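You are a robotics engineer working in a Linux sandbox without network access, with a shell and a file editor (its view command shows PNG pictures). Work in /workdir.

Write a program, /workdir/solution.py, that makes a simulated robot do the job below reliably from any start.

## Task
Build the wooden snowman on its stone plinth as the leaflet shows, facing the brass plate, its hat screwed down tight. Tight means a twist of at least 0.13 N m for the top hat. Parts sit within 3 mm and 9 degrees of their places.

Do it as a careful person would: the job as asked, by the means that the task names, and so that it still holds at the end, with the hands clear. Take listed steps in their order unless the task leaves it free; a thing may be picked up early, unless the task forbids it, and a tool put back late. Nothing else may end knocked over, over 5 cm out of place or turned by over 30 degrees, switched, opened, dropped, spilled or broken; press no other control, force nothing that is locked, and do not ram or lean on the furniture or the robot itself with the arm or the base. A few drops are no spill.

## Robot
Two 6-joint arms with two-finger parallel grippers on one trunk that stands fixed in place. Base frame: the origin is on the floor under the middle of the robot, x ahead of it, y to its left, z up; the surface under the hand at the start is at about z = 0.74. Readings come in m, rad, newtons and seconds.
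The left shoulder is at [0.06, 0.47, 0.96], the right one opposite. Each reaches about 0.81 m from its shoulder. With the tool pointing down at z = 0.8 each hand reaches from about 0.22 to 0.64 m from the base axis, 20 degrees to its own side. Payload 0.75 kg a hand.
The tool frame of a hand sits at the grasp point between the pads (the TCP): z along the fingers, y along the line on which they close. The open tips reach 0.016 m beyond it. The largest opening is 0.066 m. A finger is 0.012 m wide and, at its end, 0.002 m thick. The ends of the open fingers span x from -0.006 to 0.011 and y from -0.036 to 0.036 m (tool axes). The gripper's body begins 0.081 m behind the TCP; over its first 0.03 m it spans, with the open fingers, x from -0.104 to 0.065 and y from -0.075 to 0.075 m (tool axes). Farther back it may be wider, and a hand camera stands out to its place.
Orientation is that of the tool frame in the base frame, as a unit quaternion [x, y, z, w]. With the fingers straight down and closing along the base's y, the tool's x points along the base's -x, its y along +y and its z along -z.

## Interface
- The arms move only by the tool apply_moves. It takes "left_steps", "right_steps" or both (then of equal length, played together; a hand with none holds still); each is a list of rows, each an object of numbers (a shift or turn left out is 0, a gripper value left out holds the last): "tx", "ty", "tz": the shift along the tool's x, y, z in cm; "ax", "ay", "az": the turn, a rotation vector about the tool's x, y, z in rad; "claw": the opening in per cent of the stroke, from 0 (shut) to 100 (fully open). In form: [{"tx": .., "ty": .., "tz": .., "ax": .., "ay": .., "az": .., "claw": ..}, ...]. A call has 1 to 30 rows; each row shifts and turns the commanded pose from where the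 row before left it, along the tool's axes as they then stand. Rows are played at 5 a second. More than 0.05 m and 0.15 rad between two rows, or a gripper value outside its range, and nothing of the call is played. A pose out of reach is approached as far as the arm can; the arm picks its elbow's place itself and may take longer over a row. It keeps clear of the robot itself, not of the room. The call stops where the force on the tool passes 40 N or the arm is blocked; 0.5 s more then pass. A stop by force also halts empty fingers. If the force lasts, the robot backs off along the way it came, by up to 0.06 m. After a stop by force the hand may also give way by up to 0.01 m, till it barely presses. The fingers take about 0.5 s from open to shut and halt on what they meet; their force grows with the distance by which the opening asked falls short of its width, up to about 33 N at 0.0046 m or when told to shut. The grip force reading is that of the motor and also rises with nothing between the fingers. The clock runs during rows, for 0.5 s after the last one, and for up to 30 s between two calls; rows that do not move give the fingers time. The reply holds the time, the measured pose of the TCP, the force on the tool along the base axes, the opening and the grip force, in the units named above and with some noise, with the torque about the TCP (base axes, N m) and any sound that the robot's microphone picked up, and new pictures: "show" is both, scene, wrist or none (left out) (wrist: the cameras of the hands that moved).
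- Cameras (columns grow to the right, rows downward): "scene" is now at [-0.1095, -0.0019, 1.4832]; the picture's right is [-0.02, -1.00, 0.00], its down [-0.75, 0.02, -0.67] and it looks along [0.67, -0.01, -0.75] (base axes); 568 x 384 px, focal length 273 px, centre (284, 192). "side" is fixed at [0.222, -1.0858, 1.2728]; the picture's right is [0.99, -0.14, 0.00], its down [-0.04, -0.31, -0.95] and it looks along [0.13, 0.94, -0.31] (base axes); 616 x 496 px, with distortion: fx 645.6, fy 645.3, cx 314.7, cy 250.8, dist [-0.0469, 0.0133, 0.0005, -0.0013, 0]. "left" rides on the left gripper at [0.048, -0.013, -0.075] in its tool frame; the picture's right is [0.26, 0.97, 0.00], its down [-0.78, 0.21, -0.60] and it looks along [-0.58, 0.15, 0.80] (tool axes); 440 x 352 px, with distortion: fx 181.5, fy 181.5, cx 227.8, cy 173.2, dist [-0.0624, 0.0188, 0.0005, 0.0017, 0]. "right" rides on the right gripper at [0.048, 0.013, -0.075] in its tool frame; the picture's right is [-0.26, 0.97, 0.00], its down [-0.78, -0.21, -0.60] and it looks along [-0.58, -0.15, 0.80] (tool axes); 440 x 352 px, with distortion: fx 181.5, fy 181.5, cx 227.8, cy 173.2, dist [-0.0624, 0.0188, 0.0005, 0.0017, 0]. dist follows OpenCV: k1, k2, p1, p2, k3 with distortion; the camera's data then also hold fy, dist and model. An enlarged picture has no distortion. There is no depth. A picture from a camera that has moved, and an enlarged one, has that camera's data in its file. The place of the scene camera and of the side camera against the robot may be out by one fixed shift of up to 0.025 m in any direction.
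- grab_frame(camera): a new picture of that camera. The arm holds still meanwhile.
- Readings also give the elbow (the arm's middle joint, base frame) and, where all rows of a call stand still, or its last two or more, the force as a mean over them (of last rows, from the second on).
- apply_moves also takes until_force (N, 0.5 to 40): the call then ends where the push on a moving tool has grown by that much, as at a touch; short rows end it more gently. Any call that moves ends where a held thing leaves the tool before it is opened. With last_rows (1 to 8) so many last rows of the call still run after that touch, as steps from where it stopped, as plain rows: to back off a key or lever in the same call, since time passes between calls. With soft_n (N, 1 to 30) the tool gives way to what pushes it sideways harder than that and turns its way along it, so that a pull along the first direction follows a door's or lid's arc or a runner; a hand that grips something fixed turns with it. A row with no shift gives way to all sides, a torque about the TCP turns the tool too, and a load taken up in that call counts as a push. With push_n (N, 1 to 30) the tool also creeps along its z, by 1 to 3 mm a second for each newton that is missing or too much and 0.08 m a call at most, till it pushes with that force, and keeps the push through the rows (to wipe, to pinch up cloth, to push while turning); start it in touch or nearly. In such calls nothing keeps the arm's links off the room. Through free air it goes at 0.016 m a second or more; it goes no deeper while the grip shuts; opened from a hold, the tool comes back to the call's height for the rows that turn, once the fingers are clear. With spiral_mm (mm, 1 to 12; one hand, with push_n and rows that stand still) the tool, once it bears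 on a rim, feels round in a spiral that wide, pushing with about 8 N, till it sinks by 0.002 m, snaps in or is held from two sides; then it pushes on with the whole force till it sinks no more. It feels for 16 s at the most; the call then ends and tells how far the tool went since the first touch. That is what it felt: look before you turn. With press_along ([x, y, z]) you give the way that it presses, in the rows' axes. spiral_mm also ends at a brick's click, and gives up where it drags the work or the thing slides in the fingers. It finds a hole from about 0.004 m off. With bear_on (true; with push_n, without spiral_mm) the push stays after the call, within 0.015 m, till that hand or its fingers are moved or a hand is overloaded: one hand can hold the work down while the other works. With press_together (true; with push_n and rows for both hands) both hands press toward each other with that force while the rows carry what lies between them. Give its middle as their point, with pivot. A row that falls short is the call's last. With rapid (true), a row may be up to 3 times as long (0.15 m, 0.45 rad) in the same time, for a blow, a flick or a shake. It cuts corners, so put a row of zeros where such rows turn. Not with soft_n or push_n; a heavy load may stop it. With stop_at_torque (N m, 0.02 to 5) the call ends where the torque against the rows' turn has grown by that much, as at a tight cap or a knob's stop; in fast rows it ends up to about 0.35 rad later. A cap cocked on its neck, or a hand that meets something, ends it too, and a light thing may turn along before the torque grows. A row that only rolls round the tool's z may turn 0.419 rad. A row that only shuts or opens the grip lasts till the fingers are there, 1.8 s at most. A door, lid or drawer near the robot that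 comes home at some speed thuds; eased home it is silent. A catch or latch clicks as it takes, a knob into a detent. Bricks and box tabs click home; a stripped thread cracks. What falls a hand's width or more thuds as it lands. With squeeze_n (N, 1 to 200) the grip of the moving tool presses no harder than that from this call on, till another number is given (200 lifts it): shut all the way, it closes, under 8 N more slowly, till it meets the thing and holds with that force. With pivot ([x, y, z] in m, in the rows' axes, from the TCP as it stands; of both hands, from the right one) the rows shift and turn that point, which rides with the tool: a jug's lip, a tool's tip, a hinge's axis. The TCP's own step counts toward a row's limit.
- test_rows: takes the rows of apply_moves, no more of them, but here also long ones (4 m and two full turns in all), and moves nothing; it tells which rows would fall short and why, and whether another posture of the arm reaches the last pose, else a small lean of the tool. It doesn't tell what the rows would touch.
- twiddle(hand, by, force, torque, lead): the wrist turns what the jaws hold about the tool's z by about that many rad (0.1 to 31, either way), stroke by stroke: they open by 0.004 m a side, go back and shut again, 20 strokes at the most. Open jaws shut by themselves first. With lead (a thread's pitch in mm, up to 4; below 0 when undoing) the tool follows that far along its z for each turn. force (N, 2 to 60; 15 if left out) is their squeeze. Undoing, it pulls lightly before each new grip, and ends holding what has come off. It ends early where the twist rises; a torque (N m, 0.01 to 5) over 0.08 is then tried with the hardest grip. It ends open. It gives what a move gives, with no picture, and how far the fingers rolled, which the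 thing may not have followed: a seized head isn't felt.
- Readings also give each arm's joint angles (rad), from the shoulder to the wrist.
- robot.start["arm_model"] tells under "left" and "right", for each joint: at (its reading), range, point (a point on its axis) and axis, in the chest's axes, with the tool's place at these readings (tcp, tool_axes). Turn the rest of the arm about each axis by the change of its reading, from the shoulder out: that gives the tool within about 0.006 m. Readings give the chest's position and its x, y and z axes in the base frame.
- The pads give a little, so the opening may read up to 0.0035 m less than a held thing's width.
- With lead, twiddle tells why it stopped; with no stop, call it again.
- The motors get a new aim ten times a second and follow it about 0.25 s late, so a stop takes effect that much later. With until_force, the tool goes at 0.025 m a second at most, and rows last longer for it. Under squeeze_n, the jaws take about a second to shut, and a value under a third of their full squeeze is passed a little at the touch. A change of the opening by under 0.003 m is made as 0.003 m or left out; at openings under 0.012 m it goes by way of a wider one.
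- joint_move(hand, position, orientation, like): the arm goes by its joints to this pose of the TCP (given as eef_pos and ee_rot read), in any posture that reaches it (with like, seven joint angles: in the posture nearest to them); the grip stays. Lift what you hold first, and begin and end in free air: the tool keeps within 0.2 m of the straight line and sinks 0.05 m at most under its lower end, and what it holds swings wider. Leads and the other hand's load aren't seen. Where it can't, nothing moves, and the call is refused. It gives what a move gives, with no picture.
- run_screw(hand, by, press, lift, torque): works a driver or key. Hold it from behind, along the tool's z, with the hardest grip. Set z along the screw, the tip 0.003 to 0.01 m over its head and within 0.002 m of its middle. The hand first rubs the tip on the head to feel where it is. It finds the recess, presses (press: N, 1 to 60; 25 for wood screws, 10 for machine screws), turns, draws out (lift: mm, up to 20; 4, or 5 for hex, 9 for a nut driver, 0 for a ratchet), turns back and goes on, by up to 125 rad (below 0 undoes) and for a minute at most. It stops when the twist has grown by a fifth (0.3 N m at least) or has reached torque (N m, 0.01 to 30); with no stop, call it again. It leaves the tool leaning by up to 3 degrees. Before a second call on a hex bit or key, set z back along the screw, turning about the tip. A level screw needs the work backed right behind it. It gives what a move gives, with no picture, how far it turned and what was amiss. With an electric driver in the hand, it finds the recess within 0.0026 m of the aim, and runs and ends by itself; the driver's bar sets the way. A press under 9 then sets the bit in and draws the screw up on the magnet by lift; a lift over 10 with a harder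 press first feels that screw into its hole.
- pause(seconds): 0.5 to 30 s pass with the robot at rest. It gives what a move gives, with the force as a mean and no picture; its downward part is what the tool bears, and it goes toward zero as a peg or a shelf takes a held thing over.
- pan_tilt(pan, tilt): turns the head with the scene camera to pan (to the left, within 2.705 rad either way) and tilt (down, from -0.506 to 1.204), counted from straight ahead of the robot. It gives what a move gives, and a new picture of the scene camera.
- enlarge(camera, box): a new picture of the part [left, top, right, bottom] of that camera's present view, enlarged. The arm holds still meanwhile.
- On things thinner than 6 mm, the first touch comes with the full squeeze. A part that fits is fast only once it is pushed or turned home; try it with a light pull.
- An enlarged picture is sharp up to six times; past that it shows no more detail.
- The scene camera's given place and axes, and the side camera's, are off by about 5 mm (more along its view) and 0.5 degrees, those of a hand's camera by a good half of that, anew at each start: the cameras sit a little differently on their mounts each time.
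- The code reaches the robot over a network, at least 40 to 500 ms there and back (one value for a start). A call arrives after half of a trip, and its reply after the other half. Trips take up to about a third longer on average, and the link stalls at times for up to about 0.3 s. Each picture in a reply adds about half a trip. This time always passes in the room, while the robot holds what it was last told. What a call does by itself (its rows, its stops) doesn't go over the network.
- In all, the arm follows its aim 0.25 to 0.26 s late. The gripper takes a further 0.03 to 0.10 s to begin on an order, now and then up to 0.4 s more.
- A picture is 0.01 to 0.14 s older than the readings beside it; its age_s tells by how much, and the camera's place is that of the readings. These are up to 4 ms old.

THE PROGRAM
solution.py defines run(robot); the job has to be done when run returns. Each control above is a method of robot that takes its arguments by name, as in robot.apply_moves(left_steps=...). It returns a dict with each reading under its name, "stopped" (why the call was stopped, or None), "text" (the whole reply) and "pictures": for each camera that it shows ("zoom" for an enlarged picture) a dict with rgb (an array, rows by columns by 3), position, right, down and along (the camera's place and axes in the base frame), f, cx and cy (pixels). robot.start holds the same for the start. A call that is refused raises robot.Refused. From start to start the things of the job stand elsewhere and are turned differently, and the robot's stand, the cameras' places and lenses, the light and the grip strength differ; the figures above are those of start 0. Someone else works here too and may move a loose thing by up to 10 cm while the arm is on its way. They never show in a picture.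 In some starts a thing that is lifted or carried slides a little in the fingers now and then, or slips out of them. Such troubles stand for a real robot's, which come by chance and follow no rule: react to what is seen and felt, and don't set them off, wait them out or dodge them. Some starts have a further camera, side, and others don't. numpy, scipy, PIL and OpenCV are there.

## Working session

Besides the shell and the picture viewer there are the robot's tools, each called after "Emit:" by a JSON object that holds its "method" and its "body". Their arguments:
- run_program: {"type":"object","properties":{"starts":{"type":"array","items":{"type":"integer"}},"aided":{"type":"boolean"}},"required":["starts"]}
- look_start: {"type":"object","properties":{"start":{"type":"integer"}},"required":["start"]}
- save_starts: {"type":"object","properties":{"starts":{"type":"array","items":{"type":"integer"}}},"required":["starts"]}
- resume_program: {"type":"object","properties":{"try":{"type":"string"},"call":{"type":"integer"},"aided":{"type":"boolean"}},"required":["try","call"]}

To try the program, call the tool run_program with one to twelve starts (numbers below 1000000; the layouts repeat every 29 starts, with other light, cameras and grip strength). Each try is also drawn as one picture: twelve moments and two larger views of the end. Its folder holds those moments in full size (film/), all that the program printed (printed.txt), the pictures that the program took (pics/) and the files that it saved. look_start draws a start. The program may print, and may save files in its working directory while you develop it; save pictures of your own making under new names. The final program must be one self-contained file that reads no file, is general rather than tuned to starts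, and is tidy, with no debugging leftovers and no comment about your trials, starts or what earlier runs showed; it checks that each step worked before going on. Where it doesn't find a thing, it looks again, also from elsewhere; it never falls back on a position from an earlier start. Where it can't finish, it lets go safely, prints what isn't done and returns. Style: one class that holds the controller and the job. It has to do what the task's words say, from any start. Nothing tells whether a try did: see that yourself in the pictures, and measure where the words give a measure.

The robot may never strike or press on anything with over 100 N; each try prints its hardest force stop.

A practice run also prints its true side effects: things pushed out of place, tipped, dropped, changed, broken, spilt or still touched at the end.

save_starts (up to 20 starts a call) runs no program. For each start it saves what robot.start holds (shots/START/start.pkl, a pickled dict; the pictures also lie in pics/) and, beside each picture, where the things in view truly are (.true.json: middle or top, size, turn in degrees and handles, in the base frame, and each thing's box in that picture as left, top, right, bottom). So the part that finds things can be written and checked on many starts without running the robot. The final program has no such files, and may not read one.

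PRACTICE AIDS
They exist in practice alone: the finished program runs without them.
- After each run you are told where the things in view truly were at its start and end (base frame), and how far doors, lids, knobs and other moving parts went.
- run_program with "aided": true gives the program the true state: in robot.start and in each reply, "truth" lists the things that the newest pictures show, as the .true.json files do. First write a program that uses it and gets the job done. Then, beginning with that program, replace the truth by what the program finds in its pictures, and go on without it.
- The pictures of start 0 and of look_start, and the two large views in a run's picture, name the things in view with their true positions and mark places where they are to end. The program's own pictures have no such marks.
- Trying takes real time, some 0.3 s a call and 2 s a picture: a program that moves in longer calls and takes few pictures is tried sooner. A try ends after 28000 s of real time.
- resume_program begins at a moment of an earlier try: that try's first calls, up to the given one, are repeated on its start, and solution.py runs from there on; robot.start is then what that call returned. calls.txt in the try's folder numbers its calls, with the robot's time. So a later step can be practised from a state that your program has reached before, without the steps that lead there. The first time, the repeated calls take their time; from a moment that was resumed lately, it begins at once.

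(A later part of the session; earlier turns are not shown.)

```bash
cd /workdir; wc -l src/*.py dev/*.py; cat mk.sh; cat src/a_geom.py src/b_shapes.py src/c_parts.py
```

```text
    76 src/a_geom.py
   176 src/b_shapes.py
   149 src/c_parts.py
   299 src/d_fit.py
    74 src/e_arm.py
    68 src/f_plan.py
   177 src/g_builder.py
   121 src/h_see.py
    95 src/h_tsurvey.py
   159 src/i_plan.py
   228 src/j_hands.py
   142 src/k_job.py
    57 dev/base.py
    36 dev/ctl.py
    22 dev/e1.py
     5 dev/e10.py
    16 dev/e11.py
    16 dev/e2.py
    14 dev/e3.py
    24 dev/e4.py
    11 dev/e5.py
     5 dev/e6.py
    12 dev/e7.py
     9 dev/e8.py
    31 dev/e9.py
     7 dev/ed.py
     5 dev/full.py
    71 dev/hooks.py
     9 dev/kept.py
    14 dev/lay.py
    10 dev/mos.py
    16 dev/rect.py
    36 dev/replay.py
    82 dev/tools.py
  2272 total
#!/bin/bash
cd /workdir; if [ -z "$1" ]; then cat src/*.py > solution.py; else cat src/*.py dev/hooks.py dev/$1.py > solution.py; fi; python3 -c "import ast;ast.parse(open('/workdir/solution.py').read())"
"""Builds the wooden snowman on its stone plinth, as the leaflet shows.

The joints' readings are degrees off, so every grip and every fit is steered by sight: the
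outlines of measured shapes are laid over the pictures of the hand cameras and the head camera.
"""
import itertools
from types import SimpleNamespace as Record

import cv2
import numpy as np
from scipy.spatial import ConvexHull
from scipy.spatial.transform import Rotation

MM = 1e-3
DEG = np.pi / 180
X, Y, Z = np.eye(3)


# ---------------------------------------------------------------- poses

def rot(vector):
    return cv2.Rodrigues(np.asarray(vector, float))[0]


def rotvec(matrix):
    return Rotation.from_matrix(matrix[:3, :3]).as_rotvec()


def pose(turn=np.eye(3), place=(0, 0, 0)):
    """A 4 x 4 pose from a rotation (matrix or vector) and a place."""
    result = np.eye(4)
    result[:3, :3] = turn if np.ndim(turn) == 2 else rot(turn)
    result[:3, 3] = place
    return result


def shift(vector):
    return pose(place=vector)


def inverse(frame):
    return pose(frame[:3, :3].T, -frame[:3, :3].T @ frame[:3, 3])


def carry(frame, points):
    return np.asarray(points, float) @ frame[:3, :3].T + frame[:3, 3]


def unit(vectors):
    vectors = np.asarray(vectors, float)
    return vectors / np.maximum(np.linalg.norm(vectors, axis=-1, keepdims=True), 1e-12)


def twist(start, end):
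    """Turn and shift from one pose to another, in the axes of the first."""
    step = inverse(start) @ end
    return np.r_[rotvec(step), step[:3, 3]]


def moved(frame, step):
    return frame @ pose(step[:3], step[3:])


def swing(start, end):
    """The least rotation vector that turns one direction into another."""
    axis = np.cross(start, end)
    return unit(axis) * np.arctan2(np.linalg.norm(axis), np.dot(start, end))


def heading(frame):
    return np.arctan2(frame[1, 0], frame[0, 0])


def wrap(angle, period=2 * np.pi):
    return (angle + period / 2) % period - period / 2


# ---------------------------------------------------------------- shapes (given in mm)
# A shape is a list of pieces. A piece has edge samples (point, two normals, kind, tint), which
# give its outline from any eye, and convex solids (planes), which hide things and must be missed.

RIM, CREASE, MARK = range(3)
TINTS = {'any': (.33, .34, .33), 'dark': (-.33, -.34, -.33), 'pale': (.33, .34, .33),
         'wood': (.9, .1, -1), 'red': (.45, -1, -.1), 'green': (-1, .5, -.15)}
TINT_NAMES = list(TINTS)


def edge_samples(points, first, second, kind, tint):
    points, first, second = (a.reshape(-1, 3) for a in np.broadcast_arrays(points, first, second))
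    if tint is None:
        return np.zeros((0, 11))
    return np.c_[points * MM, first, second, np.tile([kind, TINT_NAMES.index(tint)], (len(points), 1))]


def solid(corners, tint=None):
    corners = np.reshape(corners, (-1, 3)) * MM
    hull, middle = ConvexHull(corners), (corners.min(0) + corners.max(0)) / 2
    return Record(planes=np.unique(hull.equations.round(6), axis=0), facets=corners[hull.simplices], tint=tint,
                  middle=middle, radius=np.linalg.norm(corners - middle, axis=1).max())


def between(start, end, spacing):
    count = max(1, round(np.linalg.norm(np.subtract(end, start)) / spacing))
    return start + np.subtract(end, start) * ((np.arange(count) + .5) / count)[:, None]


def polyhedron(corners, tint=None, creases=None, spacing=1.0):
    corners = np.reshape(corners, (-1, 3)).astype(float)
    hull, rows = ConvexHull(corners), [np.zeros((0, 11))]
    for face, neighbours in enumerate(hull.neighbors):
        for other in neighbours[neighbours > face]:
            first, second = hull.equations[[face, other], :3]
            if first @ second < .999:
                points = between(*corners[np.intersect1d(*hull.simplices[[face, other]])], spacing)
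                rows += [edge_samples(points, first, second, RIM, tint),
                         edge_samples(points, first, second, CREASE, creases)]
    return Record(edges=np.vstack(rows), solids=[solid(corners)])


def arch(outer, inner, half, tint):
    """A strip so wide to either side of y = 0, between two lines of (x, z) corners that run toward +x."""
    corners = np.array([(x, 0, z) for x, z in [*outer, *inner[::-1]]], float)
    normals, rows = unit(np.cross(np.roll(corners, -1, axis=0) - corners, Y)), []
    for start, end, before, normal in zip(corners, np.roll(corners, -1, axis=0), np.roll(normals, 1, axis=0), normals):
        rows.append(edge_samples(between(start - half * Y, start + half * Y, 1), before, normal, RIM, tint))
        rows += [edge_samples(between(start, end, 1) + half * side, normal, side, RIM, tint) for side in (Y, -Y)]
    return Record(edges=np.vstack(rows), solids=[
        solid([(x, y, z) for x, z in [*outer[i:i + 2], *inner[i:i + 2]] for y in (-half, half)], tint)
        for i in range(len(outer) - 1)])


def cuboid(xs, ys, zs):
    return [(x, y, z) for x in xs for y in ys for z in zs]


def spokes(count, phase=0.0):
    angles = (np.arange(count) + phase) * 2 * np.pi / count
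    return np.c_[np.cos(angles), np.sin(angles), np.zeros(count)]


def turned(profile, tint=None, spacing=1.0, sectors=96):
    """A convex body of revolution about z; its profile (radius, height) runs upward."""
    profile = np.array([(0, profile[0][1]), *profile, (0, profile[-1][1])], float)
    normals = unit(np.diff(profile, axis=0)[:, ::-1] * (1, -1))

    def spin(pairs, phase=0.0, count=sectors):
        pairs = np.reshape(pairs, (-1, 1, 2))
        return pairs[..., :1] * spokes(count, phase) + pairs[..., 1:] * Z

    rows = [edge_samples(spin(profile[1:-1]), spin(normals[:-1]), spin(normals[1:]), RIM, tint)]
    for low, high, normal in zip(profile[1:-2], profile[2:-1], normals[1:-1]):
        rows.append(edge_samples(spin(between(low, high, spacing)), spin(normal, -.5), spin(normal, .5), RIM, tint))
    coarse = profile[1:-1:1 + len(profile) // 12]
    return Record(edges=np.vstack(rows), solids=[solid(spin(np.vstack([coarse, profile[-2]]), count=16), tint)])


def ball(radius, half_height):
    top = np.arcsin(half_height / radius)
    angles = np.linspace(-top, top, 37)
    return turned(np.c_[np.cos(angles), np.sin(angles)] * radius, 'any', spacing=5)


def oval(radius, half_length, tint):
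    angles = np.linspace(-1.4, 1.4, 15)
    return turned(np.c_[radius * np.cos(angles), half_length * np.sin(angles)], tint, sectors=48)


def spot(middle, normal, radius, tint):
    """A round mark or mouth on a surface."""
    outward = spokes(32) @ rot(swing(Z, unit(normal)) + 1e-9).T
    return Record(edges=edge_samples(middle + radius * outward, unit(normal), outward, MARK, tint), solids=[])


def ribbon(radius, low, high, tint):
    """A coloured band around an upright cylinder."""
    return Record(solids=[], edges=np.vstack([
        edge_samples(radius * spokes(96) + height * Z, spokes(96), outward, MARK, tint)
        for height, outward in ((low, -Z), (high, Z))]))


def bead(middle, radius, height):
    """A dark button that bulges from a ball."""
    angles = np.linspace(0, 1.4, 5)
    dome = turned(np.c_[radius * np.cos(angles), height * np.sin(angles)], 'dark', sectors=32)
    return Record(edges=placed(dome, pose(swing(Z, middle), middle * MM)).edges, solids=[])


def patch(corners, normal, tint, spacing=.7):
    """A mark or mouth with straight sides on a flat surface."""
    corners, rows = np.array(corners, float), []
    for start, end in zip(corners, np.roll(corners, 1, axis=0)):
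        outward = unit(np.cross(end - start, normal))
        outward *= np.sign(outward @ (start - corners.mean(0)))
        rows.append(edge_samples(between(start, end, spacing), np.array(normal, float), outward, MARK, tint))
    return Record(edges=np.vstack(rows), solids=[])


def bore(height, tint='dark', half=5.27):
    """The mouth of a square hole in a level face."""
    return patch([(half * x, half * y, height) for x, y in ((1, 1), (1, -1), (-1, -1), (-1, 1))],
                 Z * np.sign(height), tint)


def bearing(azimuth, elevation):
    """A direction from the snowman's front (-y) toward its +x side, and upward, in degrees."""
    return rot(Z * azimuth * DEG) @ rot(-X * elevation * DEG) @ -Y


def at(place, turn=(0, 0, 0)):
    """A pose from a place in mm and a rotation vector in degrees."""
    return pose(np.multiply(turn, DEG), np.multiply(place, MM))


def solids_at(piece, frame):
    back = inverse(frame)
    return [Record(planes=s.planes @ back, facets=carry(frame, s.facets), middle=carry(frame, s.middle),
                   radius=s.radius, tint=s.tint) for s in piece.solids]


def placed(piece, frame):
    edges = piece.edges.copy()
    edges[:, :9] = (edges[:, :9].reshape(-1, 3) @ frame[:3, :3].T).reshape(-1, 9)
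    edges[:, :3] += frame[:3, 3]
    return Record(edges=edges, solids=solids_at(piece, frame))


def skin(piece, spacing):
    """Points all over the surface of a piece's solids, about so far apart."""
    points = []
    for facet in np.vstack([s.facets for s in piece.solids]):
        count = 1 + int(np.ptp(facet, axis=0).max() * 1.5 / spacing)
        shares = np.array([(i, j, count - i - j) for i in range(count + 1) for j in range(count + 1 - i)])
        points.append(shares @ facet / count)
    points = np.vstack([s.facets.reshape(-1, 3) for s in piece.solids] + points)
    return points[np.unique(points // spacing, axis=0, return_index=True)[1]]


def gaps(points, solids, limit=.05):
    """How far each point lies from the nearest of the solids, at least; below zero inside one."""
    result = np.full(len(points), limit)
    low, high = points.min(0), points.max(0)
    for item in solids:
        if np.linalg.norm(item.middle - np.clip(item.middle, low, high)) < item.radius + limit:
            near = np.flatnonzero(((points - item.middle) ** 2).sum(1) < (item.radius + limit) ** 2)
            result[near] = np.minimum(result[near], (points[near] @ item.planes[:, :3].T + item.planes[:, 3]).max(1))
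    return result


def shape(*pieces):
    edges = np.vstack([piece.edges for piece in pieces])
    return Record(edges=edges, solids=[s for piece in pieces for s in piece.solids])



# ---------------------------------------------------------------- the kit
# The plinth's frame has its front, with the brass plate, toward -y. A peg's frame lies at its tip.

TABLE = .74
POST, SOCKET = np.array([0, 14, 0]), np.array([68, -34, 30])
ARM_RISE, NOSE_RISE, DROOP, STUD = 30, 10, 3 * DEG, 15.5 * MM


def mirrored(corners):
    return [(-x, z) for x, z in corners[::-1]] + corners


SHAPES = {
    'plinth': shape(
        polyhedron(cuboid((-100, 100), (-65, 65), (0, 30)), 'any', 'any', 2.5),
        polyhedron(np.array(cuboid((-5, 5), (-5, 5), (30, 171)) + cuboid((-3, 3), (-3, 3), (174,))) + POST, 'any'),
        placed(turned([(2.5, 174), (2.5, 188.5)]), at(POST)),
        *[spot(SOCKET * (side, 1, 1), Z, radius, tint)
          for side in (-1, 1) for radius, tint in ((3, 'dark'), (6.3, 'any'))],
        patch([(-45, -65.5, 6), (45, -65.5, 6), (45, -65.5, 24), (-45, -65.5, 24)], -Y, 'wood', 2)),
    'block': shape(
        polyhedron(cuboid((-65, 65), (-110, 110), (0, 24)), 'wood', 'any', 2.5),
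        polyhedron(cuboid((-47, -23), (-92, -72), (24, 58)), 'any'),
        polyhedron(cuboid((-9, 9), (17, 35), (24, 56)), 'any'), placed(turned([(4.5, 56), (4.5, 61)]), at(26 * Y)),
        *[spot((x, y, 24), Z, 3.2, 'dark') for x in (-35, 35) for y in (-25, 80)]),
    'leaflet': shape(polyhedron([(x, y, z) for x in (-210, 210) for y, z in ((-96, 0), (-94, 0), (41, 264))], 'any', None, 4),
                     polyhedron([(x, y, z) for x in (-210, 210) for y, z in ((-93, 0), (96, 0), (43, 262))])),
    'large': shape(ball(29, 26), bore(26), bore(-26)),
    'buttoned': shape(
        ball(24.5, 21.5), bore(21.5), bore(-21.5),
        *[spot(24.3 * bearing(90 * side, ARM_RISE), bearing(90 * side, ARM_RISE), 3.2, 'dark') for side in (-1, 1)],
        *[bead(24.3 * bearing(0, rise), 3.5, 1.7) for rise in (-22, .5, 23)]),
    'head': shape(
        ball(21, 18), bore(18), bore(-18), spot(20.8 * bearing(0, NOSE_RISE), bearing(0, NOSE_RISE), 2.9, 'dark'),
        *[bead(20.9 * bearing(25.3 * side, 27.6), 2.5, 1.3) for side in (-1, 1)]),
    'scarf': shape(turned([(16.3, -4.5), (18.9, -2.5), (18.9, 2.5), (16.3, 4.5)], 'red'),
                   bore(4.5, 'any'), bore(-4.5, 'any')),
    'hat': shape(turned([(25, 0), (25, 4)], 'dark'), turned([(14.6, 4), (14.95, 10.8)]),
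                 turned([(14.95, 10.8), (16, 31.2), (14.9, 32.3)], 'dark'), ribbon(15, 4, 10.8, 'red')),
    'earmuffs': shape(
        arch(mirrored([(12.3, 4), (21, -.2), (25.9, -8)]), mirrored([(12.3, 0), (18.5, -3.2), (22.4, -9.8)]), 10, 'green'),
        *[placed(turned([(11, 21.9), (11, 27.4), (9, 29.5)], 'green'), at((0, 0, -18.1), 90 * side * Y)) for side in (1, -1)],
        bore(4, 'any')),
    'arm': shape(
        turned([(2.2, 0), (2.95, 1), (2.95, 37.2)], 'dark'), turned([(6, 37.2), (6, 42.4)], 'any'), ribbon(6, 37.2, 42.4, 'pale'),
        turned([(4.4, 40.4), (7.05, 47), (7.05, 57.1), (5, 61.75), (1, 64)], 'red'),
        placed(oval(3.05, 5.1, 'red'), at((0, -7.9, 51), 28 * X))),
    'nose': shape(
        turned([(2, 0), (2.7, 1), (2.7, 10)], 'any'),
        turned([(6.1, 10), (6.4, 12), (5.9, 24), (1.6, 42)], 'red')),
    'broom': shape(
        turned([(2.2, 0), (2.9, 1), (2.9, 83.4)], 'dark'), turned([(5.7, 83.4), (5.7, 86.5)], 'any'),
        turned([(6.45, 86.5), (6.45, 93.1)], 'red'), ribbon(6.45, 86.5, 93.1, 'red'),
        turned([(6.25, 93.1), (10.8, 119.9)], 'any')),
    'tree': shape(
        turned([(2.2, 0), (3, 1), (3, 15)], 'dark'), turned([(6, 15), (6, 23.8)], 'dark'),
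        turned([(17, 23.8), (20.8, 26.1), (20.8, 33.4), (12.6, 48.4)], 'green'),
        turned([(13.2, 48.4), (16.2, 50.2), (16.2, 57.3), (9.6, 73)], 'green'),
        turned([(9.3, 73), (11.6, 74.2), (11.6, 81), (.9, 99)], 'green')),
}


ROUND = 24
SPINS = np.array([pose(Z * step * 2 * np.pi / ROUND) for step in range(ROUND)])


def grips(height, width, leans, depth=8, best=15, cost=0.0, spins=range(ROUND), aside=0):
    """Ways to pinch a part's axis at a height, `depth` beyond the TCP, from each side of it.

    A lean tips the tool from along the axis (0) so that its camera looks at the part's lower end."""
    barred = np.where(np.isin(range(ROUND), spins), 0, np.inf)
    return [Record(tools=SPINS @ at((aside, 0, height), -lean * Y) @ at((3, 0, depth), 180 * Y), width=width * MM,
                   point=Z * height * MM, costs=barred + cost + ((lean - best) / 35) ** 2) for lean in leans]


def part(kind, holds, seat, entry, turns=1, home=None, peg=0, host='plinth', drops=(0,)):
    """A part's grips, its seat on the plinth and how far it runs in there, how many turns about its axis
    look alike, a trimming's home on the block, its peg's length, and from how high it may be let go."""
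    return Record(kind=kind, grips=holds, seat=seat, entry=entry * MM, turns=turns, home=home, peg=peg * MM,
                  host=host, drops=np.multiply(drops, MM), snug=peg > 0 or kind == 'hat')


def hole(mouth, depth, host='block'):
    return Record(mouth=mouth, depth=depth * MM, host=host)


def arm_part(side):
    seat = at(POST + 103.5 * Z + 11.5 * bearing(90 * side, ARM_RISE), side * (90 - ARM_RISE) * Y)
    return part('arm', grips(52, 14, range(-10, 71, 10), best=25), seat, 13, 1, hole(at((35 * side, -25, 24)), 12), 37,
                'buttoned ball')


PARTS = {
    'large ball': part('large', grips(0, 58, range(0, 56, 5), best=30), at(POST + 56 * Z), 158.5, 4,
                       drops=range(0, 60, 8)),
    'buttoned ball': part('buttoned', grips(0, 49, range(-30, 51, 10)), at(POST + 103.5 * Z), 106.5),
    'scarf': part('scarf', grips(0, 37.8, range(-20, 41, 10), 13, best=5), at(POST + 129.5 * Z), 63.5, 4),
    'head': part('head', grips(0, 42, range(-30, 51, 10)), at(POST + 152 * Z), 54.5),
    'nose': part('nose', grips(20, 12.4, range(-10, 101, 10), 9, best=30),
                 at(POST + 152 * Z + 10.8 * bearing(0, NOSE_RISE), (90 - NOSE_RISE) * X), 10, ROUND,
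                 hole(at((-35, -92.3, 47.8), 90 * X), 9), 10, 'head'),
    'left arm': arm_part(1),
    'right arm': arm_part(-1),
    'earmuffs': part('earmuffs', grips(-17, 57, range(-20, 61, 10), 9, spins=(6, 18))
                     + grips(-1, 20, range(-10, 61, 10), 11, 30, 1, (0, 12), -18)
                     + grips(-17, 22, range(20, 81, 10), 10, 40, 1.5, (0, 12), -25.5),
                     at(POST + 170 * Z), 18.5, 2, hole(at((0, 26, 61)), 5)),
    'hat': part('hat', grips(20, 30.5, range(-30, 41, 5), 6, best=0, aside=-3), at(POST + 174 * Z), 14.5, ROUND,
                drops=(4.5,)),
    'tree': part('tree', grips(77.5, 23.2, range(-10, 81, 10), best=35) + grips(54, 32.4, range(-10, 81, 10), best=35),
                 at(SOCKET - 15 * Z), 15, ROUND, hole(at((35, 80, 24)), 15), 15, drops=(2,)),
    'broom': part('broom', grips(90, 13, range(20, 101, 10), best=40) + grips(90, 13, range(-90, -49, 10), best=-70, cost=3), at(SOCKET * (-1, 1, 1) - 18 * Z), 18, ROUND,
                  hole(at((-35, 80, 24)), 18), 83, drops=(2,)),
}
UPRIGHT_HOLES = [PARTS[name].home for name in ('left arm', 'right arm', 'tree', 'broom')] + [
    hole(at(SOCKET * (side, 1, 1)), 18, 'plinth') for side in (1, -1)]
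STANDS = {'plinth': 2, 'block': 0, 'leaflet': 0, 'large': 26, 'buttoned': 21.5, 'head': 18, 'scarf': 4.5, 'hat': 0,
          'earmuffs': 29.1}


def standing(kind, x, y, turn=0.0):
    """The pose of a thing that stands upright on the table."""
    return pose(Z * turn, (x, y, TABLE + STANDS[kind] * MM))


# ---------------------------------------------------------------- the hand

FINGER = [(16, -.8, 8.9, 0, 2), (-25, -15.1, 17.6, 3.8, 18.5), (-50, -25, 29, 6, 27), (-81, -25, 22, 6, 27)]


def finger_corners(levels):
    return [(x, y, z) for z, back, front, inner, outer in levels for x in (back, front) for y in (inner, outer)]


def both_fingers(piece, width):
    """A finger and its mirror image, so far apart."""
    return shape(*[placed(piece, np.diag([1, side, 1, 1]) @ shift(Y * width / 2)) for side in (1, -1)])


FINGER_TIP = polyhedron(finger_corners(FINGER[:2]), 'dark', spacing=.5)
FINGER_TIP.edges = FINGER_TIP.edges[FINGER_TIP.edges[:, 2] > -23 * MM]
WHOLE_FINGER = shape(*[polyhedron(finger_corners(FINGER[i:i + 2])) for i in range(3)])
PALM = shape(polyhedron(cuboid((-37, 37), (-75, 75), (-135, -81))),
             polyhedron(cuboid((-104, -37), (-35, 35), (-135, -81))),
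             polyhedron(cuboid((37, 65), (-26, 26), (-111, -65))),
             polyhedron(cuboid((-40, 40), (-40, 40), (-240, -135))))
FINGER_SKIN, PALM_SKIN = skin(WHOLE_FINGER, 5 * MM), skin(PALM, 15 * MM)
```

```bash
cd /workdir; cat src/d_fit.py src/e_arm.py src/f_plan.py
```

```text
# ---------------------------------------------------------------- laying shapes over pictures

def lens_picture(rgb, focal, centre, told):
    """An undistorted picture with its lens, and its tints' slopes for the edge search."""
    colours = cv2.GaussianBlur(np.asarray(rgb, np.float32), (0, 0), .8)
    layers = np.array([colours @ np.float32(tint) for tint in TINTS.values()])
    return Record(colours=colours, slopes=np.stack(np.gradient(layers, axis=(2, 1)), axis=-1),
                  size=np.array(colours.shape[1::-1]), focal=focal, centre=centre, told=told)


def picture(raw):
    axes = Rotation.from_matrix(np.array([raw['right'], raw['down'], raw['along']]).T).as_matrix()
    return lens_picture(raw['rgb'], raw['f'], np.array([raw['cx'], raw['cy']]) - .5, pose(axes, raw['position']))


def shrunk(pic, factor):
    small = cv2.resize(pic.colours, None, fx=1 / factor, fy=1 / factor, interpolation=cv2.INTER_AREA)
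    return lens_picture(small, pic.focal / factor, (pic.centre + .5) / factor - .5, pic.told)


def pixels(pic, points):
    """Where points given in the camera's axes lie in the picture."""
    return pic.centre + pic.focal * points[..., :2] / np.maximum(points[..., 2:], 1e-4)


def doubt(turn=0.0, slide=0.0):
    """The covariance of a pose from its deviations about and along its own axes, in degrees and mm."""
    return np.diag(np.r_[np.ones(3) * turn * DEG, np.ones(3) * slide * MM] ** 2)


def loosen(item, spread):
    """Lets the next fit move a body from where it is by about this spread."""
    sizes, axes = np.linalg.eigh(spread)
    keep = sizes > 1e-14
    item.spread, item.modes, item.amounts = spread, axes[:, keep] * np.sqrt(sizes[keep]), np.zeros(keep.sum())
    return item


def about(frame, spread):
    """A spread about a frame that is given in a body's axes, as a spread of the body's own pose."""
    turn = frame[:3, :3]
    lever = np.block([[turn, 0 * turn], [np.cross(frame[:3, 3], turn.T).T, turn]])
    return lever @ spread @ lever.T


def body(frame, spread=doubt(), parent=None, margin=.4 * MM, **more):
    """A pose to be fitted; with a parent, it rides on that body. Edges within its margin don't count."""
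    return loosen(Record(frame=frame.copy(), parent=parent, margin=margin, lost=False, amiss=False, trust=1, **more), spread)


def world(item):
    return item.frame if item.parent is None else world(item.parent) @ item.frame


def lineage(item):
    return [] if item is None else [item] + lineage(item.parent)


def crossed(points, rays, lengths, solids, margin):
    """Which of the rays from some points cross one of the solids, grown by the margin."""
    result = np.zeros(len(points), bool)
    for item in solids:
        offsets = item.middle - points
        near = np.flatnonzero((offsets ** 2).sum(1) - (offsets * rays).sum(1) ** 2 < (item.radius + margin) ** 2)
        if len(near):
            height = points[near] @ item.planes[:, :3].T + item.planes[:, 3] - margin
            rate = rays[near] @ item.planes[:, :3].T
            reach = -height / np.where(np.abs(rate) < 1e-9, 1e-9, rate)
            enter = np.where(rate < 0, reach, 0).max(1)
            leave = np.where(rate >= 0, reach, np.inf).min(1)
            result[near] |= (leave > np.maximum(enter, 2 * MM)) & (enter < lengths[near])
    return result


def hidden(points, eye, solids, margin):
    """Which points have one of the solids between them and the eye."""
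    return crossed(points, unit(eye - points), np.linalg.norm(eye - points, axis=1), solids, margin)


def outline(sight, spacing=4):
    """The visible edge samples of a sighted shape: points, pixels, outward normals and tints."""
    camera, frame = world(sight.camera), world(sight.body)
    edges, eye = sight.body.shape.edges, carry(inverse(frame), camera[:3, 3])
    rays = unit(eye - edges[:, :3])
    first, second = (edges[:, 3:6] * rays).sum(1), (edges[:, 6:9] * rays).sum(1)
    keep = np.choose(edges[:, 9].astype(int), [first * second < 0, np.minimum(first, second) > .15, first > .25])
    edges, first, second = edges[keep], first[keep, None], second[keep, None]
    relative = inverse(camera) @ frame
    normals = ((edges[:, 6:9] * first - edges[:, 3:6] * second) * np.sign(first)) @ relative[:3, :3].T
    points = carry(relative, edges[:, :3])
    places = pixels(sight.pic, points)
    inside = np.flatnonzero((points[:, 2] > .01) & (places > 3).all(1) & (places < sight.pic.size - 4).all(1))
    cells = (places[inside] // spacing) @ (1, 1000) + edges[inside, 10] * 1e6
    keep = inside[np.unique(cells, return_index=True)[1]]
    own = sight.body.shape.solids
    keep = keep[~hidden(edges[keep, :3], eye, own, -.3 * MM)]
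    for tint in {item.tint for item in own} & {'dark', 'red', 'green'}:
        rims = keep[(edges[keep, 9] == RIM) & (edges[keep, 10] == TINT_NAMES.index(tint))]
        alike = [item for item in own if item.tint == tint]
        keep = np.setdiff1d(keep, rims[crossed(edges[rims, :3], unit(edges[rims, :3] - eye), np.ones(len(rims)), alike, 0)])
    for other in sight.screens:
        to_other = inverse(world(other)) @ frame
        keep = keep[~hidden(carry(to_other, edges[keep, :3]), carry(to_other, eye), other.shape.solids, other.margin)]
    return Record(points=edges[keep, :3], places=places[keep], normals=unit(normals[keep, :2]),
                  tints=edges[keep, 10].astype(int))


def agreement(pic, line, places):
    """How well an outline lies on edges of its tints, for many trials of its pixel places (samples x 2 x trials)."""
    scores, weights = np.zeros(places.shape[2], np.float32), np.where(line.tints == 0, .5, 1)
    for tint in np.unique(line.tints):
        rows = line.tints == tint
        slope = cv2.remap(pic.slopes[tint], places[rows, 0], places[rows, 1], cv2.INTER_LINEAR, borderMode=cv2.BORDER_REPLICATE)
        slope = -(slope @ np.float32(line.normals[rows, :, None]))[..., 0]
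        slope = np.maximum(slope, 0) if tint else np.abs(slope)
        scores += weights[rows][0] * (slope / (slope + 6)).sum(0)
    return scores / weights.sum()


def nearest_edges(pic, line, reach):
    """For each sample, the offset along its normal to the likeliest edge, and that edge's weight."""
    steps = np.arange(-reach - 2, reach + 3)
    along = line.normals[:, ::-1] * (1, -1)
    profile = 0
    for aside in (-1.3, 0, 1.3):
        places = np.float32((line.places + aside * along)[:, None] + steps[:, None] * line.normals[:, None])
        profile = profile + cv2.remap(pic.colours, places, None, cv2.INTER_LINEAR, borderMode=cv2.BORDER_REPLICATE) / 3
    change, tints = (profile[:, :-2] - profile[:, 2:]) / 2, np.array(list(TINTS.values()))[line.tints]
    slope = np.where(line.tints[:, None] == 0, np.sqrt((change ** 2).mean(-1)), (change * tints[:, None]).sum(-1))
    before, here, after = slope[:, :-2], slope[:, 1:-1], slope[:, 2:]
    weight = np.where((here > before) & (here >= after) & (here > 1.5), here / (np.abs(here) + 5), 0)
    best = (weight * np.exp(-(steps[2:-2] / (reach + 1)) ** 2)).argmax(1)
    before, here, after, weight = (a[np.arange(len(best)), best] for a in (before, here, after, weight))
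    return steps[2:-2][best] + .5 * (after - before) / np.maximum(2 * here - before - after, 1e-6), weight


def blur(sight, line):
    """By how many pixels the samples may miss their edges, as the shapes are not exact."""
    depth = carry(inverse(world(sight.camera)) @ world(sight.body), line.points)[:, 2]
    return np.hypot(1, sight.pic.focal * .15 * MM / depth)


def pixel_rates(sight, line, bodies):
    """How the samples move in the picture with each mode of the bodies: samples x 2 x modes."""
    camera = world(sight.camera)
    points = carry(world(sight.body), line.points)
    seen = carry(inverse(camera), points)
    lens = (camera[:3, :2].T - (seen[:, :2] / seen[:, 2:])[..., None] * camera[:3, 2]) * sight.pic.focal / seen[:, 2:, None]
    columns = []
    for item in bodies:
        sign = sum(item is b for b in lineage(sight.body)) - sum(item is b for b in lineage(sight.camera))
        frame = world(item)
        turns, slides = (frame[:3, :3] @ item.modes[:3]).T, (frame[:3, :3] @ item.modes[3:]).T
        columns.append(sign * (np.cross(turns, (points - frame[:3, 3])[:, None]) + slides))
    return lens @ np.concatenate(columns, axis=1).transpose(0, 2, 1)


def nudge(bodies, amounts):
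    for item in bodies:
        own, amounts = np.split(amounts, [len(item.amounts)])
        item.amounts = item.amounts + own
        item.frame = moved(item.frame, item.modes @ own)


def guesses(sights, bodies, trials, count=1):
    """Tries a grid of the deviations that move the outlines in one picture most, and gives the best few."""
    lines = [outline(sight) for sight in sights]
    total = sum(len(line.points) for line in lines)
    if total < 12:
        return []
    every = 1 + total // 200
    rates = np.vstack([pixel_rates(sight, line, bodies) for sight, line in zip(sights, lines)])[::every]
    line = Record(**{name: np.concatenate([getattr(one, name) for one in lines])[::every] for name in vars(lines[0])})
    _, sizes, modes = np.linalg.svd(rates.reshape(-1, rates.shape[2]) / np.sqrt(len(rates)), full_matrices=False)
    sizes, modes, pitch = 2.7 * sizes[:3], modes[:3], 1.5
    while np.prod(2 * (sizes // pitch) + 1) > trials:
        pitch *= 1.1
    steps = np.stack(np.meshgrid(*[np.arange(-(size // pitch), size // pitch + 1) for size in sizes]), -1).reshape(-1, len(sizes))
    grid = (steps * pitch * 2.7 / np.maximum(sizes, 1e-9)) @ modes
    pic = sights[0].pic
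    if pitch > 2.2:
        soft = [cv2.GaussianBlur(layer, (0, 0), pitch / 2.5) * np.sqrt(pitch / 2) for layer in pic.slopes]
        pic = Record(slopes=np.array(soft), size=pic.size)
    score = agreement(pic, line, np.float32(line.places[:, :, None]) + np.float32(rates) @ np.float32(grid.T))
    score, best = score - .004 * (grid ** 2).sum(1), []
    while len(best) < count and score.max() > -1:
        best.append(grid[score.argmax()])
        score[np.abs(steps - steps[score.argmax()]).max(1) < 3] = -1
    return best


def search(sights, bodies, trials=6000):
    for amounts in guesses(sights, bodies, trials):
        nudge(bodies, amounts)


def refine(sights, bodies, reaches=(6, 4, 2, 2)):
    """Fits the bodies to the edges of all sights; notes each sight's support and each body's spread.

    Each sight's outline may also be a little too wide or too narrow as a whole."""
    count = sum(len(item.amounts) for item in bodies)
    for reach in reaches:
        rates, offsets, weights = [np.zeros((0, count + len(sights)))], [[]], [[]]
        for sight, own in zip(sights, np.eye(len(sights))):
            line = outline(sight)
            sight.count, sight.support = len(line.points), 0.0
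            if sight.count:
                offset, weight = nearest_edges(sight.pic, line, reach)
                noise = blur(sight, line)
                sight.support = np.mean((weight > .3) & (np.abs(offset) < 1.2 * noise))
                across = (line.normals[:, None] @ pixel_rates(sight, line, bodies))[:, 0] / noise[:, None]
                rates.append(np.hstack([across, np.tile(.25 * own, (sight.count, 1))]))
                offsets.append(offset / noise)
                weights.append(weight * sight.body.trust)
        rates, offsets, weights = np.vstack(rates), np.concatenate(offsets), np.concatenate(weights)
        amounts = np.concatenate([item.amounts for item in bodies] + [np.zeros(len(sights))])
        step = np.zeros(len(amounts))
        for scale in np.geomspace(reach, max(.5, reach / 5), 5):
            trust = weights / (1 + ((offsets - rates @ step) / scale) ** 2) ** 2
            information = rates.T @ (rates * trust[:, None]) + np.eye(len(amounts))
            step = np.linalg.solve(information, rates.T @ (trust * offsets) - amounts)
        nudge(bodies, step)
    spread, start = np.linalg.inv(information), 0
    for item in bodies:
        end = start + len(item.amounts)
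        item.spread, start = item.modes @ spread[start:end, start:end] @ item.modes.T, end


def merit(sight):
    """The samples of an outline that lie on an edge, less those that don't."""
    line = outline(sight, 2)
    if not len(line.points):
        return 0.0
    offset, weight = nearest_edges(sight.pic, line, 2)
    return (weight / (1 + (offset / blur(sight, line)) ** 2) - .25).sum()


def refind(sight, fingers):
    """Seeks a body anew as far as it can sway, and takes a new pose if that fits clearly better.
    As a slide along its axis shifts few of its edges, those slides are all tried, too."""
    item, best = sight.body, (merit(sight) + 2 + .03 * sight.count, dict(vars(sight.body)))
    start, wide, bare = item.frame, item.spread + item.sway, Record(**{**vars(sight), 'screens': fingers})
    notes = [round(best[0], 1)]
    loosen(item, wide)
    for frame in [moved(start, item.modes @ amounts) for amounts in guesses([bare], [item], 15000, 3)] + [None]:
        item.frame = slid(sight, best[1]['frame'], 3.5 * np.sqrt(wide[5, 5])) if frame is None else frame
        loosen(item, wide)
        item.amounts = np.linalg.lstsq(item.modes, twist(start, item.frame), rcond=None)[0]
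        refine([bare], [item], (4, 2))
        refine([sight], [item], (2,))
        best = max(best, (merit(sight), dict(vars(item), anchor=item.frame)), key=lambda option: option[0])
        notes.append((round(merit(sight), 1), twist(start, item.frame)[[0, 1, 3, 4, 5]] / [DEG, DEG, MM, MM, MM], frame is None))
    print('      refind', item.name, *notes)
    vars(item).update(best[1])


def fittest(sight, frames, bonus=0.0):
    merits = []
    for sight.body.frame in frames:
        merits.append(merit(sight))
    return frames[np.argmax(np.add(merits, bonus))]


def slid(sight, frame, reach):
    return fittest(sight, [frame @ shift(Z * step) for step in np.linspace(-reach, reach, 1 + int(2 * reach / MM))])


def turn_to_fit(sight, period, trust=0.0):
    """Gives a body the best of its turns about its axis; those a period apart look alike.
    Its present turn counts as so many good samples."""
    turns = np.arange(-period / 2, period / 2, 5 * DEG)
    sight.body.frame = fittest(sight, [sight.body.frame @ pose(Z * turn) for turn in turns],
                               trust * np.exp(-(turns / (15 * DEG)) ** 2))
    refine([sight], [loosen(sight.body, doubt(3 * Z, .3 * (X + Y)))], (3, 2))


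def scan(pic, camera, item, rests, spots, count):
    """The likeliest poses of a body that rests in one of some ways at one of many spots."""
    to_camera, sight = inverse(world(camera)), Record(pic=pic, camera=camera, body=item, screens=[])
    scores, cells = np.zeros((len(rests), len(spots))), (spots[:, :2] // .2) @ (1, 100)
    for cell in np.unique(cells):
        inside = np.flatnonzero(cells == cell)
        middle = spots[inside].mean(0)
        offsets = np.float32((spots[inside] - middle) @ to_camera[:3, :3].T)
        for row, rest in enumerate(rests):
            item.frame = shift(middle) @ rest
            line = outline(sight, 2)
            if len(line.points) > 8:
                line = Record(**{name: values[::1 + len(values) // 70] for name, values in vars(line).items()})
                points = np.float32(carry(to_camera @ item.frame, line.points))
                scores[row, inside] = agreement(pic, line, np.float32(pixels(pic, points[:, None] + offsets)).swapaxes(1, 2))
    frames = []
    while len(frames) < count and scores.max() > 0:
        row, spot = np.unravel_index(scores.argmax(), scores.shape)
        frames.append(shift(spots[spot]) @ rests[row])
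        alike = np.linalg.norm(rests[:, :3, :3] - rests[row, :3, :3], axis=(1, 2)) < .8
        scores[np.ix_(alike, np.linalg.norm(spots - spots[spot], axis=1) < 15 * MM)] = 0
    return frames


# ---------------------------------------------------------------- the arms

SIDES = {'left': 1, 'right': -1}
LIMITS = np.array([(-3.05, 3.05), (-1.81, 1.22), (.04, 3.1), (-3.05, 3.05), (.1, 2.19), (-3.05, 3.05)])
UPPER_ARM, FOREARM, HAND = np.array([.05955, 0, .3]), .3, .19974
TRUNK = [solid(cuboid((-300, 185), (-600, 600), (0, 850))), solid(cuboid((-300, 0), (-300, 300), (0, 1600))),
         solid(cuboid((-40, 150), (380, 560), (0, 1000))), solid(cuboid((-40, 150), (-560, -380), (0, 1000)))]


def shoulder(side):
    return np.array([.06, .47 * side, .96])


def within(joints, margin=0.0):
    return ((joints > LIMITS[:, 0] + margin) & (joints < LIMITS[:, 1] - margin)).all(-1)


def chain(side, joints):
    """The frames after each joint, the last one at the tool, and the joints' axes."""
    axes = np.array([-side * Z, Y, Y, -side * X, Y, -side * X])
    links = [shoulder(side), 0 * X, UPPER_ARM, FOREARM * X, 0 * X, 0 * X]
    frames = [np.eye(4)]
    for link, axis, angle in zip(links, axes, joints - np.array([0, 0, np.pi / 2, 0, 0, 0])):
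        frames.append(frames[-1] @ pose(axis * angle, link))
    frames = np.array(frames[1:] + [frames[-1] @ pose(Y * np.pi / 2, HAND * X)])
    return frames, np.einsum('nij,nj->ni', frames[:6, :3, :3], axes)


def tool_at(side, joints):
    return chain(side, joints)[0][-1]


def joint_rates(side, joints, frame):
    """The twist of a frame that rides on the hand for each joint's turn: 6 x joints."""
    frames, axes = chain(side, joints)
    return np.hstack([axes @ frame[:3, :3], np.cross(axes, frame[:3, 3] - frames[:6, :3, 3]) @ frame[:3, :3]]).T


def joints_for(side, tools):
    """The joints for one or many tool poses, elbow up and wrist bent; nan where out of reach."""
    wrist = tools[..., :3, 3] - HAND * tools[..., :3, 2] - shoulder(side)
    out, up, upper = np.hypot(wrist[..., 0], wrist[..., 1]), wrist[..., 2], np.linalg.norm(UPPER_ARM)
    waist, span = np.arctan2(wrist[..., 1], wrist[..., 0]), np.hypot(out, up)
    with np.errstate(invalid='ignore'):
        rise = np.arctan2(up, out) + np.arccos((upper ** 2 + span ** 2 - FOREARM ** 2) / (2 * upper * span))
    lean = np.arctan2(UPPER_ARM[2], UPPER_ARM[0]) - rise
    dip = np.arctan2(upper * np.sin(rise) - up, out - upper * np.cos(rise))
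    across = np.stack([-np.sin(waist), np.cos(waist), 0 * waist], -1)
    ahead = np.stack([np.cos(waist) * np.cos(dip), np.sin(waist) * np.cos(dip), -np.sin(dip)], -1)
    seen = np.stack([ahead, across, np.cross(ahead, across)], -2) @ tools[..., :3, :3]
    return np.stack([-side * waist, lean, dip + np.pi / 2 - lean,
                     -side * np.arctan2(seen[..., 1, 2], -seen[..., 2, 2]),
                     np.arccos(np.clip(seen[..., 0, 2], -1, 1)),
                     -side * np.arctan2(seen[..., 0, 1], -seen[..., 0, 0])], -1)


def sticking(side, joints):
    """How far each joint's aim must lead it to bear the arm's weight, and by how much more to move it."""
    frames, axes = chain(side, joints)
    places = np.array([frames[2, :3, 3], frames[3, :3, 3], carry(frames[6], -22 * MM * X)])
    moments = np.cross(axes, places[:, None] - frames[:6, :3, 3])[..., 2] * (np.arange(6) <= [[1], [2], [5]])
    sag = (16.2, 31, 13.8) @ moments * (0, 1, .46, 2.5, 2.5, 2.5) * 1e-3
    return sag, np.array([2.8, 7.2, 4.9, 2.3, 4, 2.1]) * 1e-3 + (0, .5, .3, 0, 0, 0) * np.abs(sag)


def read_joints(reply, name):
    """An arm's joint angles from a reply, made finer by the reading of its tool's pose."""
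    side, joints = SIDES[name], np.delete(reply[name + '_joint angles'], 2)
    tool, weights = tool_at(side, joints), np.repeat([.7, 4], 3)
    read = pose(Rotation.from_quat(reply[name + '_ee_rot']).as_matrix(), reply[name + '_eef_pos'])
    rates = joint_rates(side, joints, tool) * weights[:, None]
    return joints + np.linalg.solve(rates.T @ rates + np.eye(6), rates.T @ (twist(tool, read) * weights))


# ---------------------------------------------------------------- choosing grips

HOVER, STANDOFF, WIDEST = 8 * MM, 45 * MM, .066


def strain(side, tools):
    """How awkward tool poses are for an arm; infinite where it can't take them."""
    joints = joints_for(side, tools)
    span = np.linalg.norm(tools[..., :3, 3] - HAND * tools[..., :3, 2] - shoulder(side), axis=-1)
    bend = joints[..., 4]
    cost = sum(np.maximum(excess, 0) ** 2 for excess in ((span - .5) / .07, (span - .575) / .006, (np.abs(bend - 1.25) - .45) / .4))
    return np.where(within(joints, .15) & (span < .597), cost, np.inf)


def hand_gaps(tool, width, solids):
    """How near the fingers and the rest of a hand come to the solids, and to the table."""
    finger = FINGER_SKIN + Y * width / 2
    fingers, palm = carry(tool, np.vstack([finger, finger * (1, -1, 1)])), carry(tool, PALM_SKIN)
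    return (min(gaps(fingers, solids, .02).min(), fingers[:, 2].min() - TABLE + 3 * MM),
            min(gaps(palm, solids, .03).min(), palm[:, 2].min() - TABLE - 8 * MM))


def crowding(tools, width, solids):
    """The cost of a hand's nearness to other things in some poses; infinite where it would touch."""
    worst = 0.0
    for tool in tools:
        fingers, palm = hand_gaps(tool, width, solids)
        if fingers < 1 * MM or palm < 7 * MM:
            return np.inf
        worst = max(worst, (max(8 * MM - fingers, 0) / (5 * MM)) ** 2 + (max(22 * MM - palm, 0) / (10 * MM)) ** 2)
    return worst


def opening(width):
    return min(width + 14 * MM, WIDEST)


def grip_costs(side, holds, frame, run, solids, drops=(0,)):
    """For each grip and side of a part that lies at a frame and comes free by the shift `run`: the
    cost of taking or leaving it there, and from how high it would have to be let go."""
    costs, heights = np.full((len(holds), ROUND), np.inf), np.zeros((len(holds), ROUND))
    for row, hold in enumerate(holds):
        seated = frame @ hold.tools
        raised = shift(run) @ seated
        ways = np.array([seated, seated @ shift(-Z * STANDOFF), raised])
        rolls = np.ptp(joints_for(side, ways), axis=0).max(-1)
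        reach = np.where(rolls < 1.2, strain(side, ways).max(0), np.inf)
        for spin in np.flatnonzero(np.isfinite(reach)):
            for drop in drops:
                low = shift(unit(run) * drop) @ seated[spin]
                way = [low, low @ shift(-Z * STANDOFF / 2), low @ shift(-Z * STANDOFF), (low + raised[spin]) / 2]
                cost = reach[spin] + crowding(way, opening(hold.width), solids) + drop / (12 * MM)
                if cost < costs[row, spin]:
                    costs[row, spin], heights[row, spin] = cost, drop
                elif np.isfinite(cost):
                    break
    return costs, heights


def turnings(costs):
    """Grip costs for each turn of the part about its axis: turns x grips x sides."""
    return np.array([np.roll(costs, -turn, axis=1) for turn in range(ROUND)])


def cheapest(costs):
    return np.unravel_index(np.argmin(costs), np.shape(costs))
```

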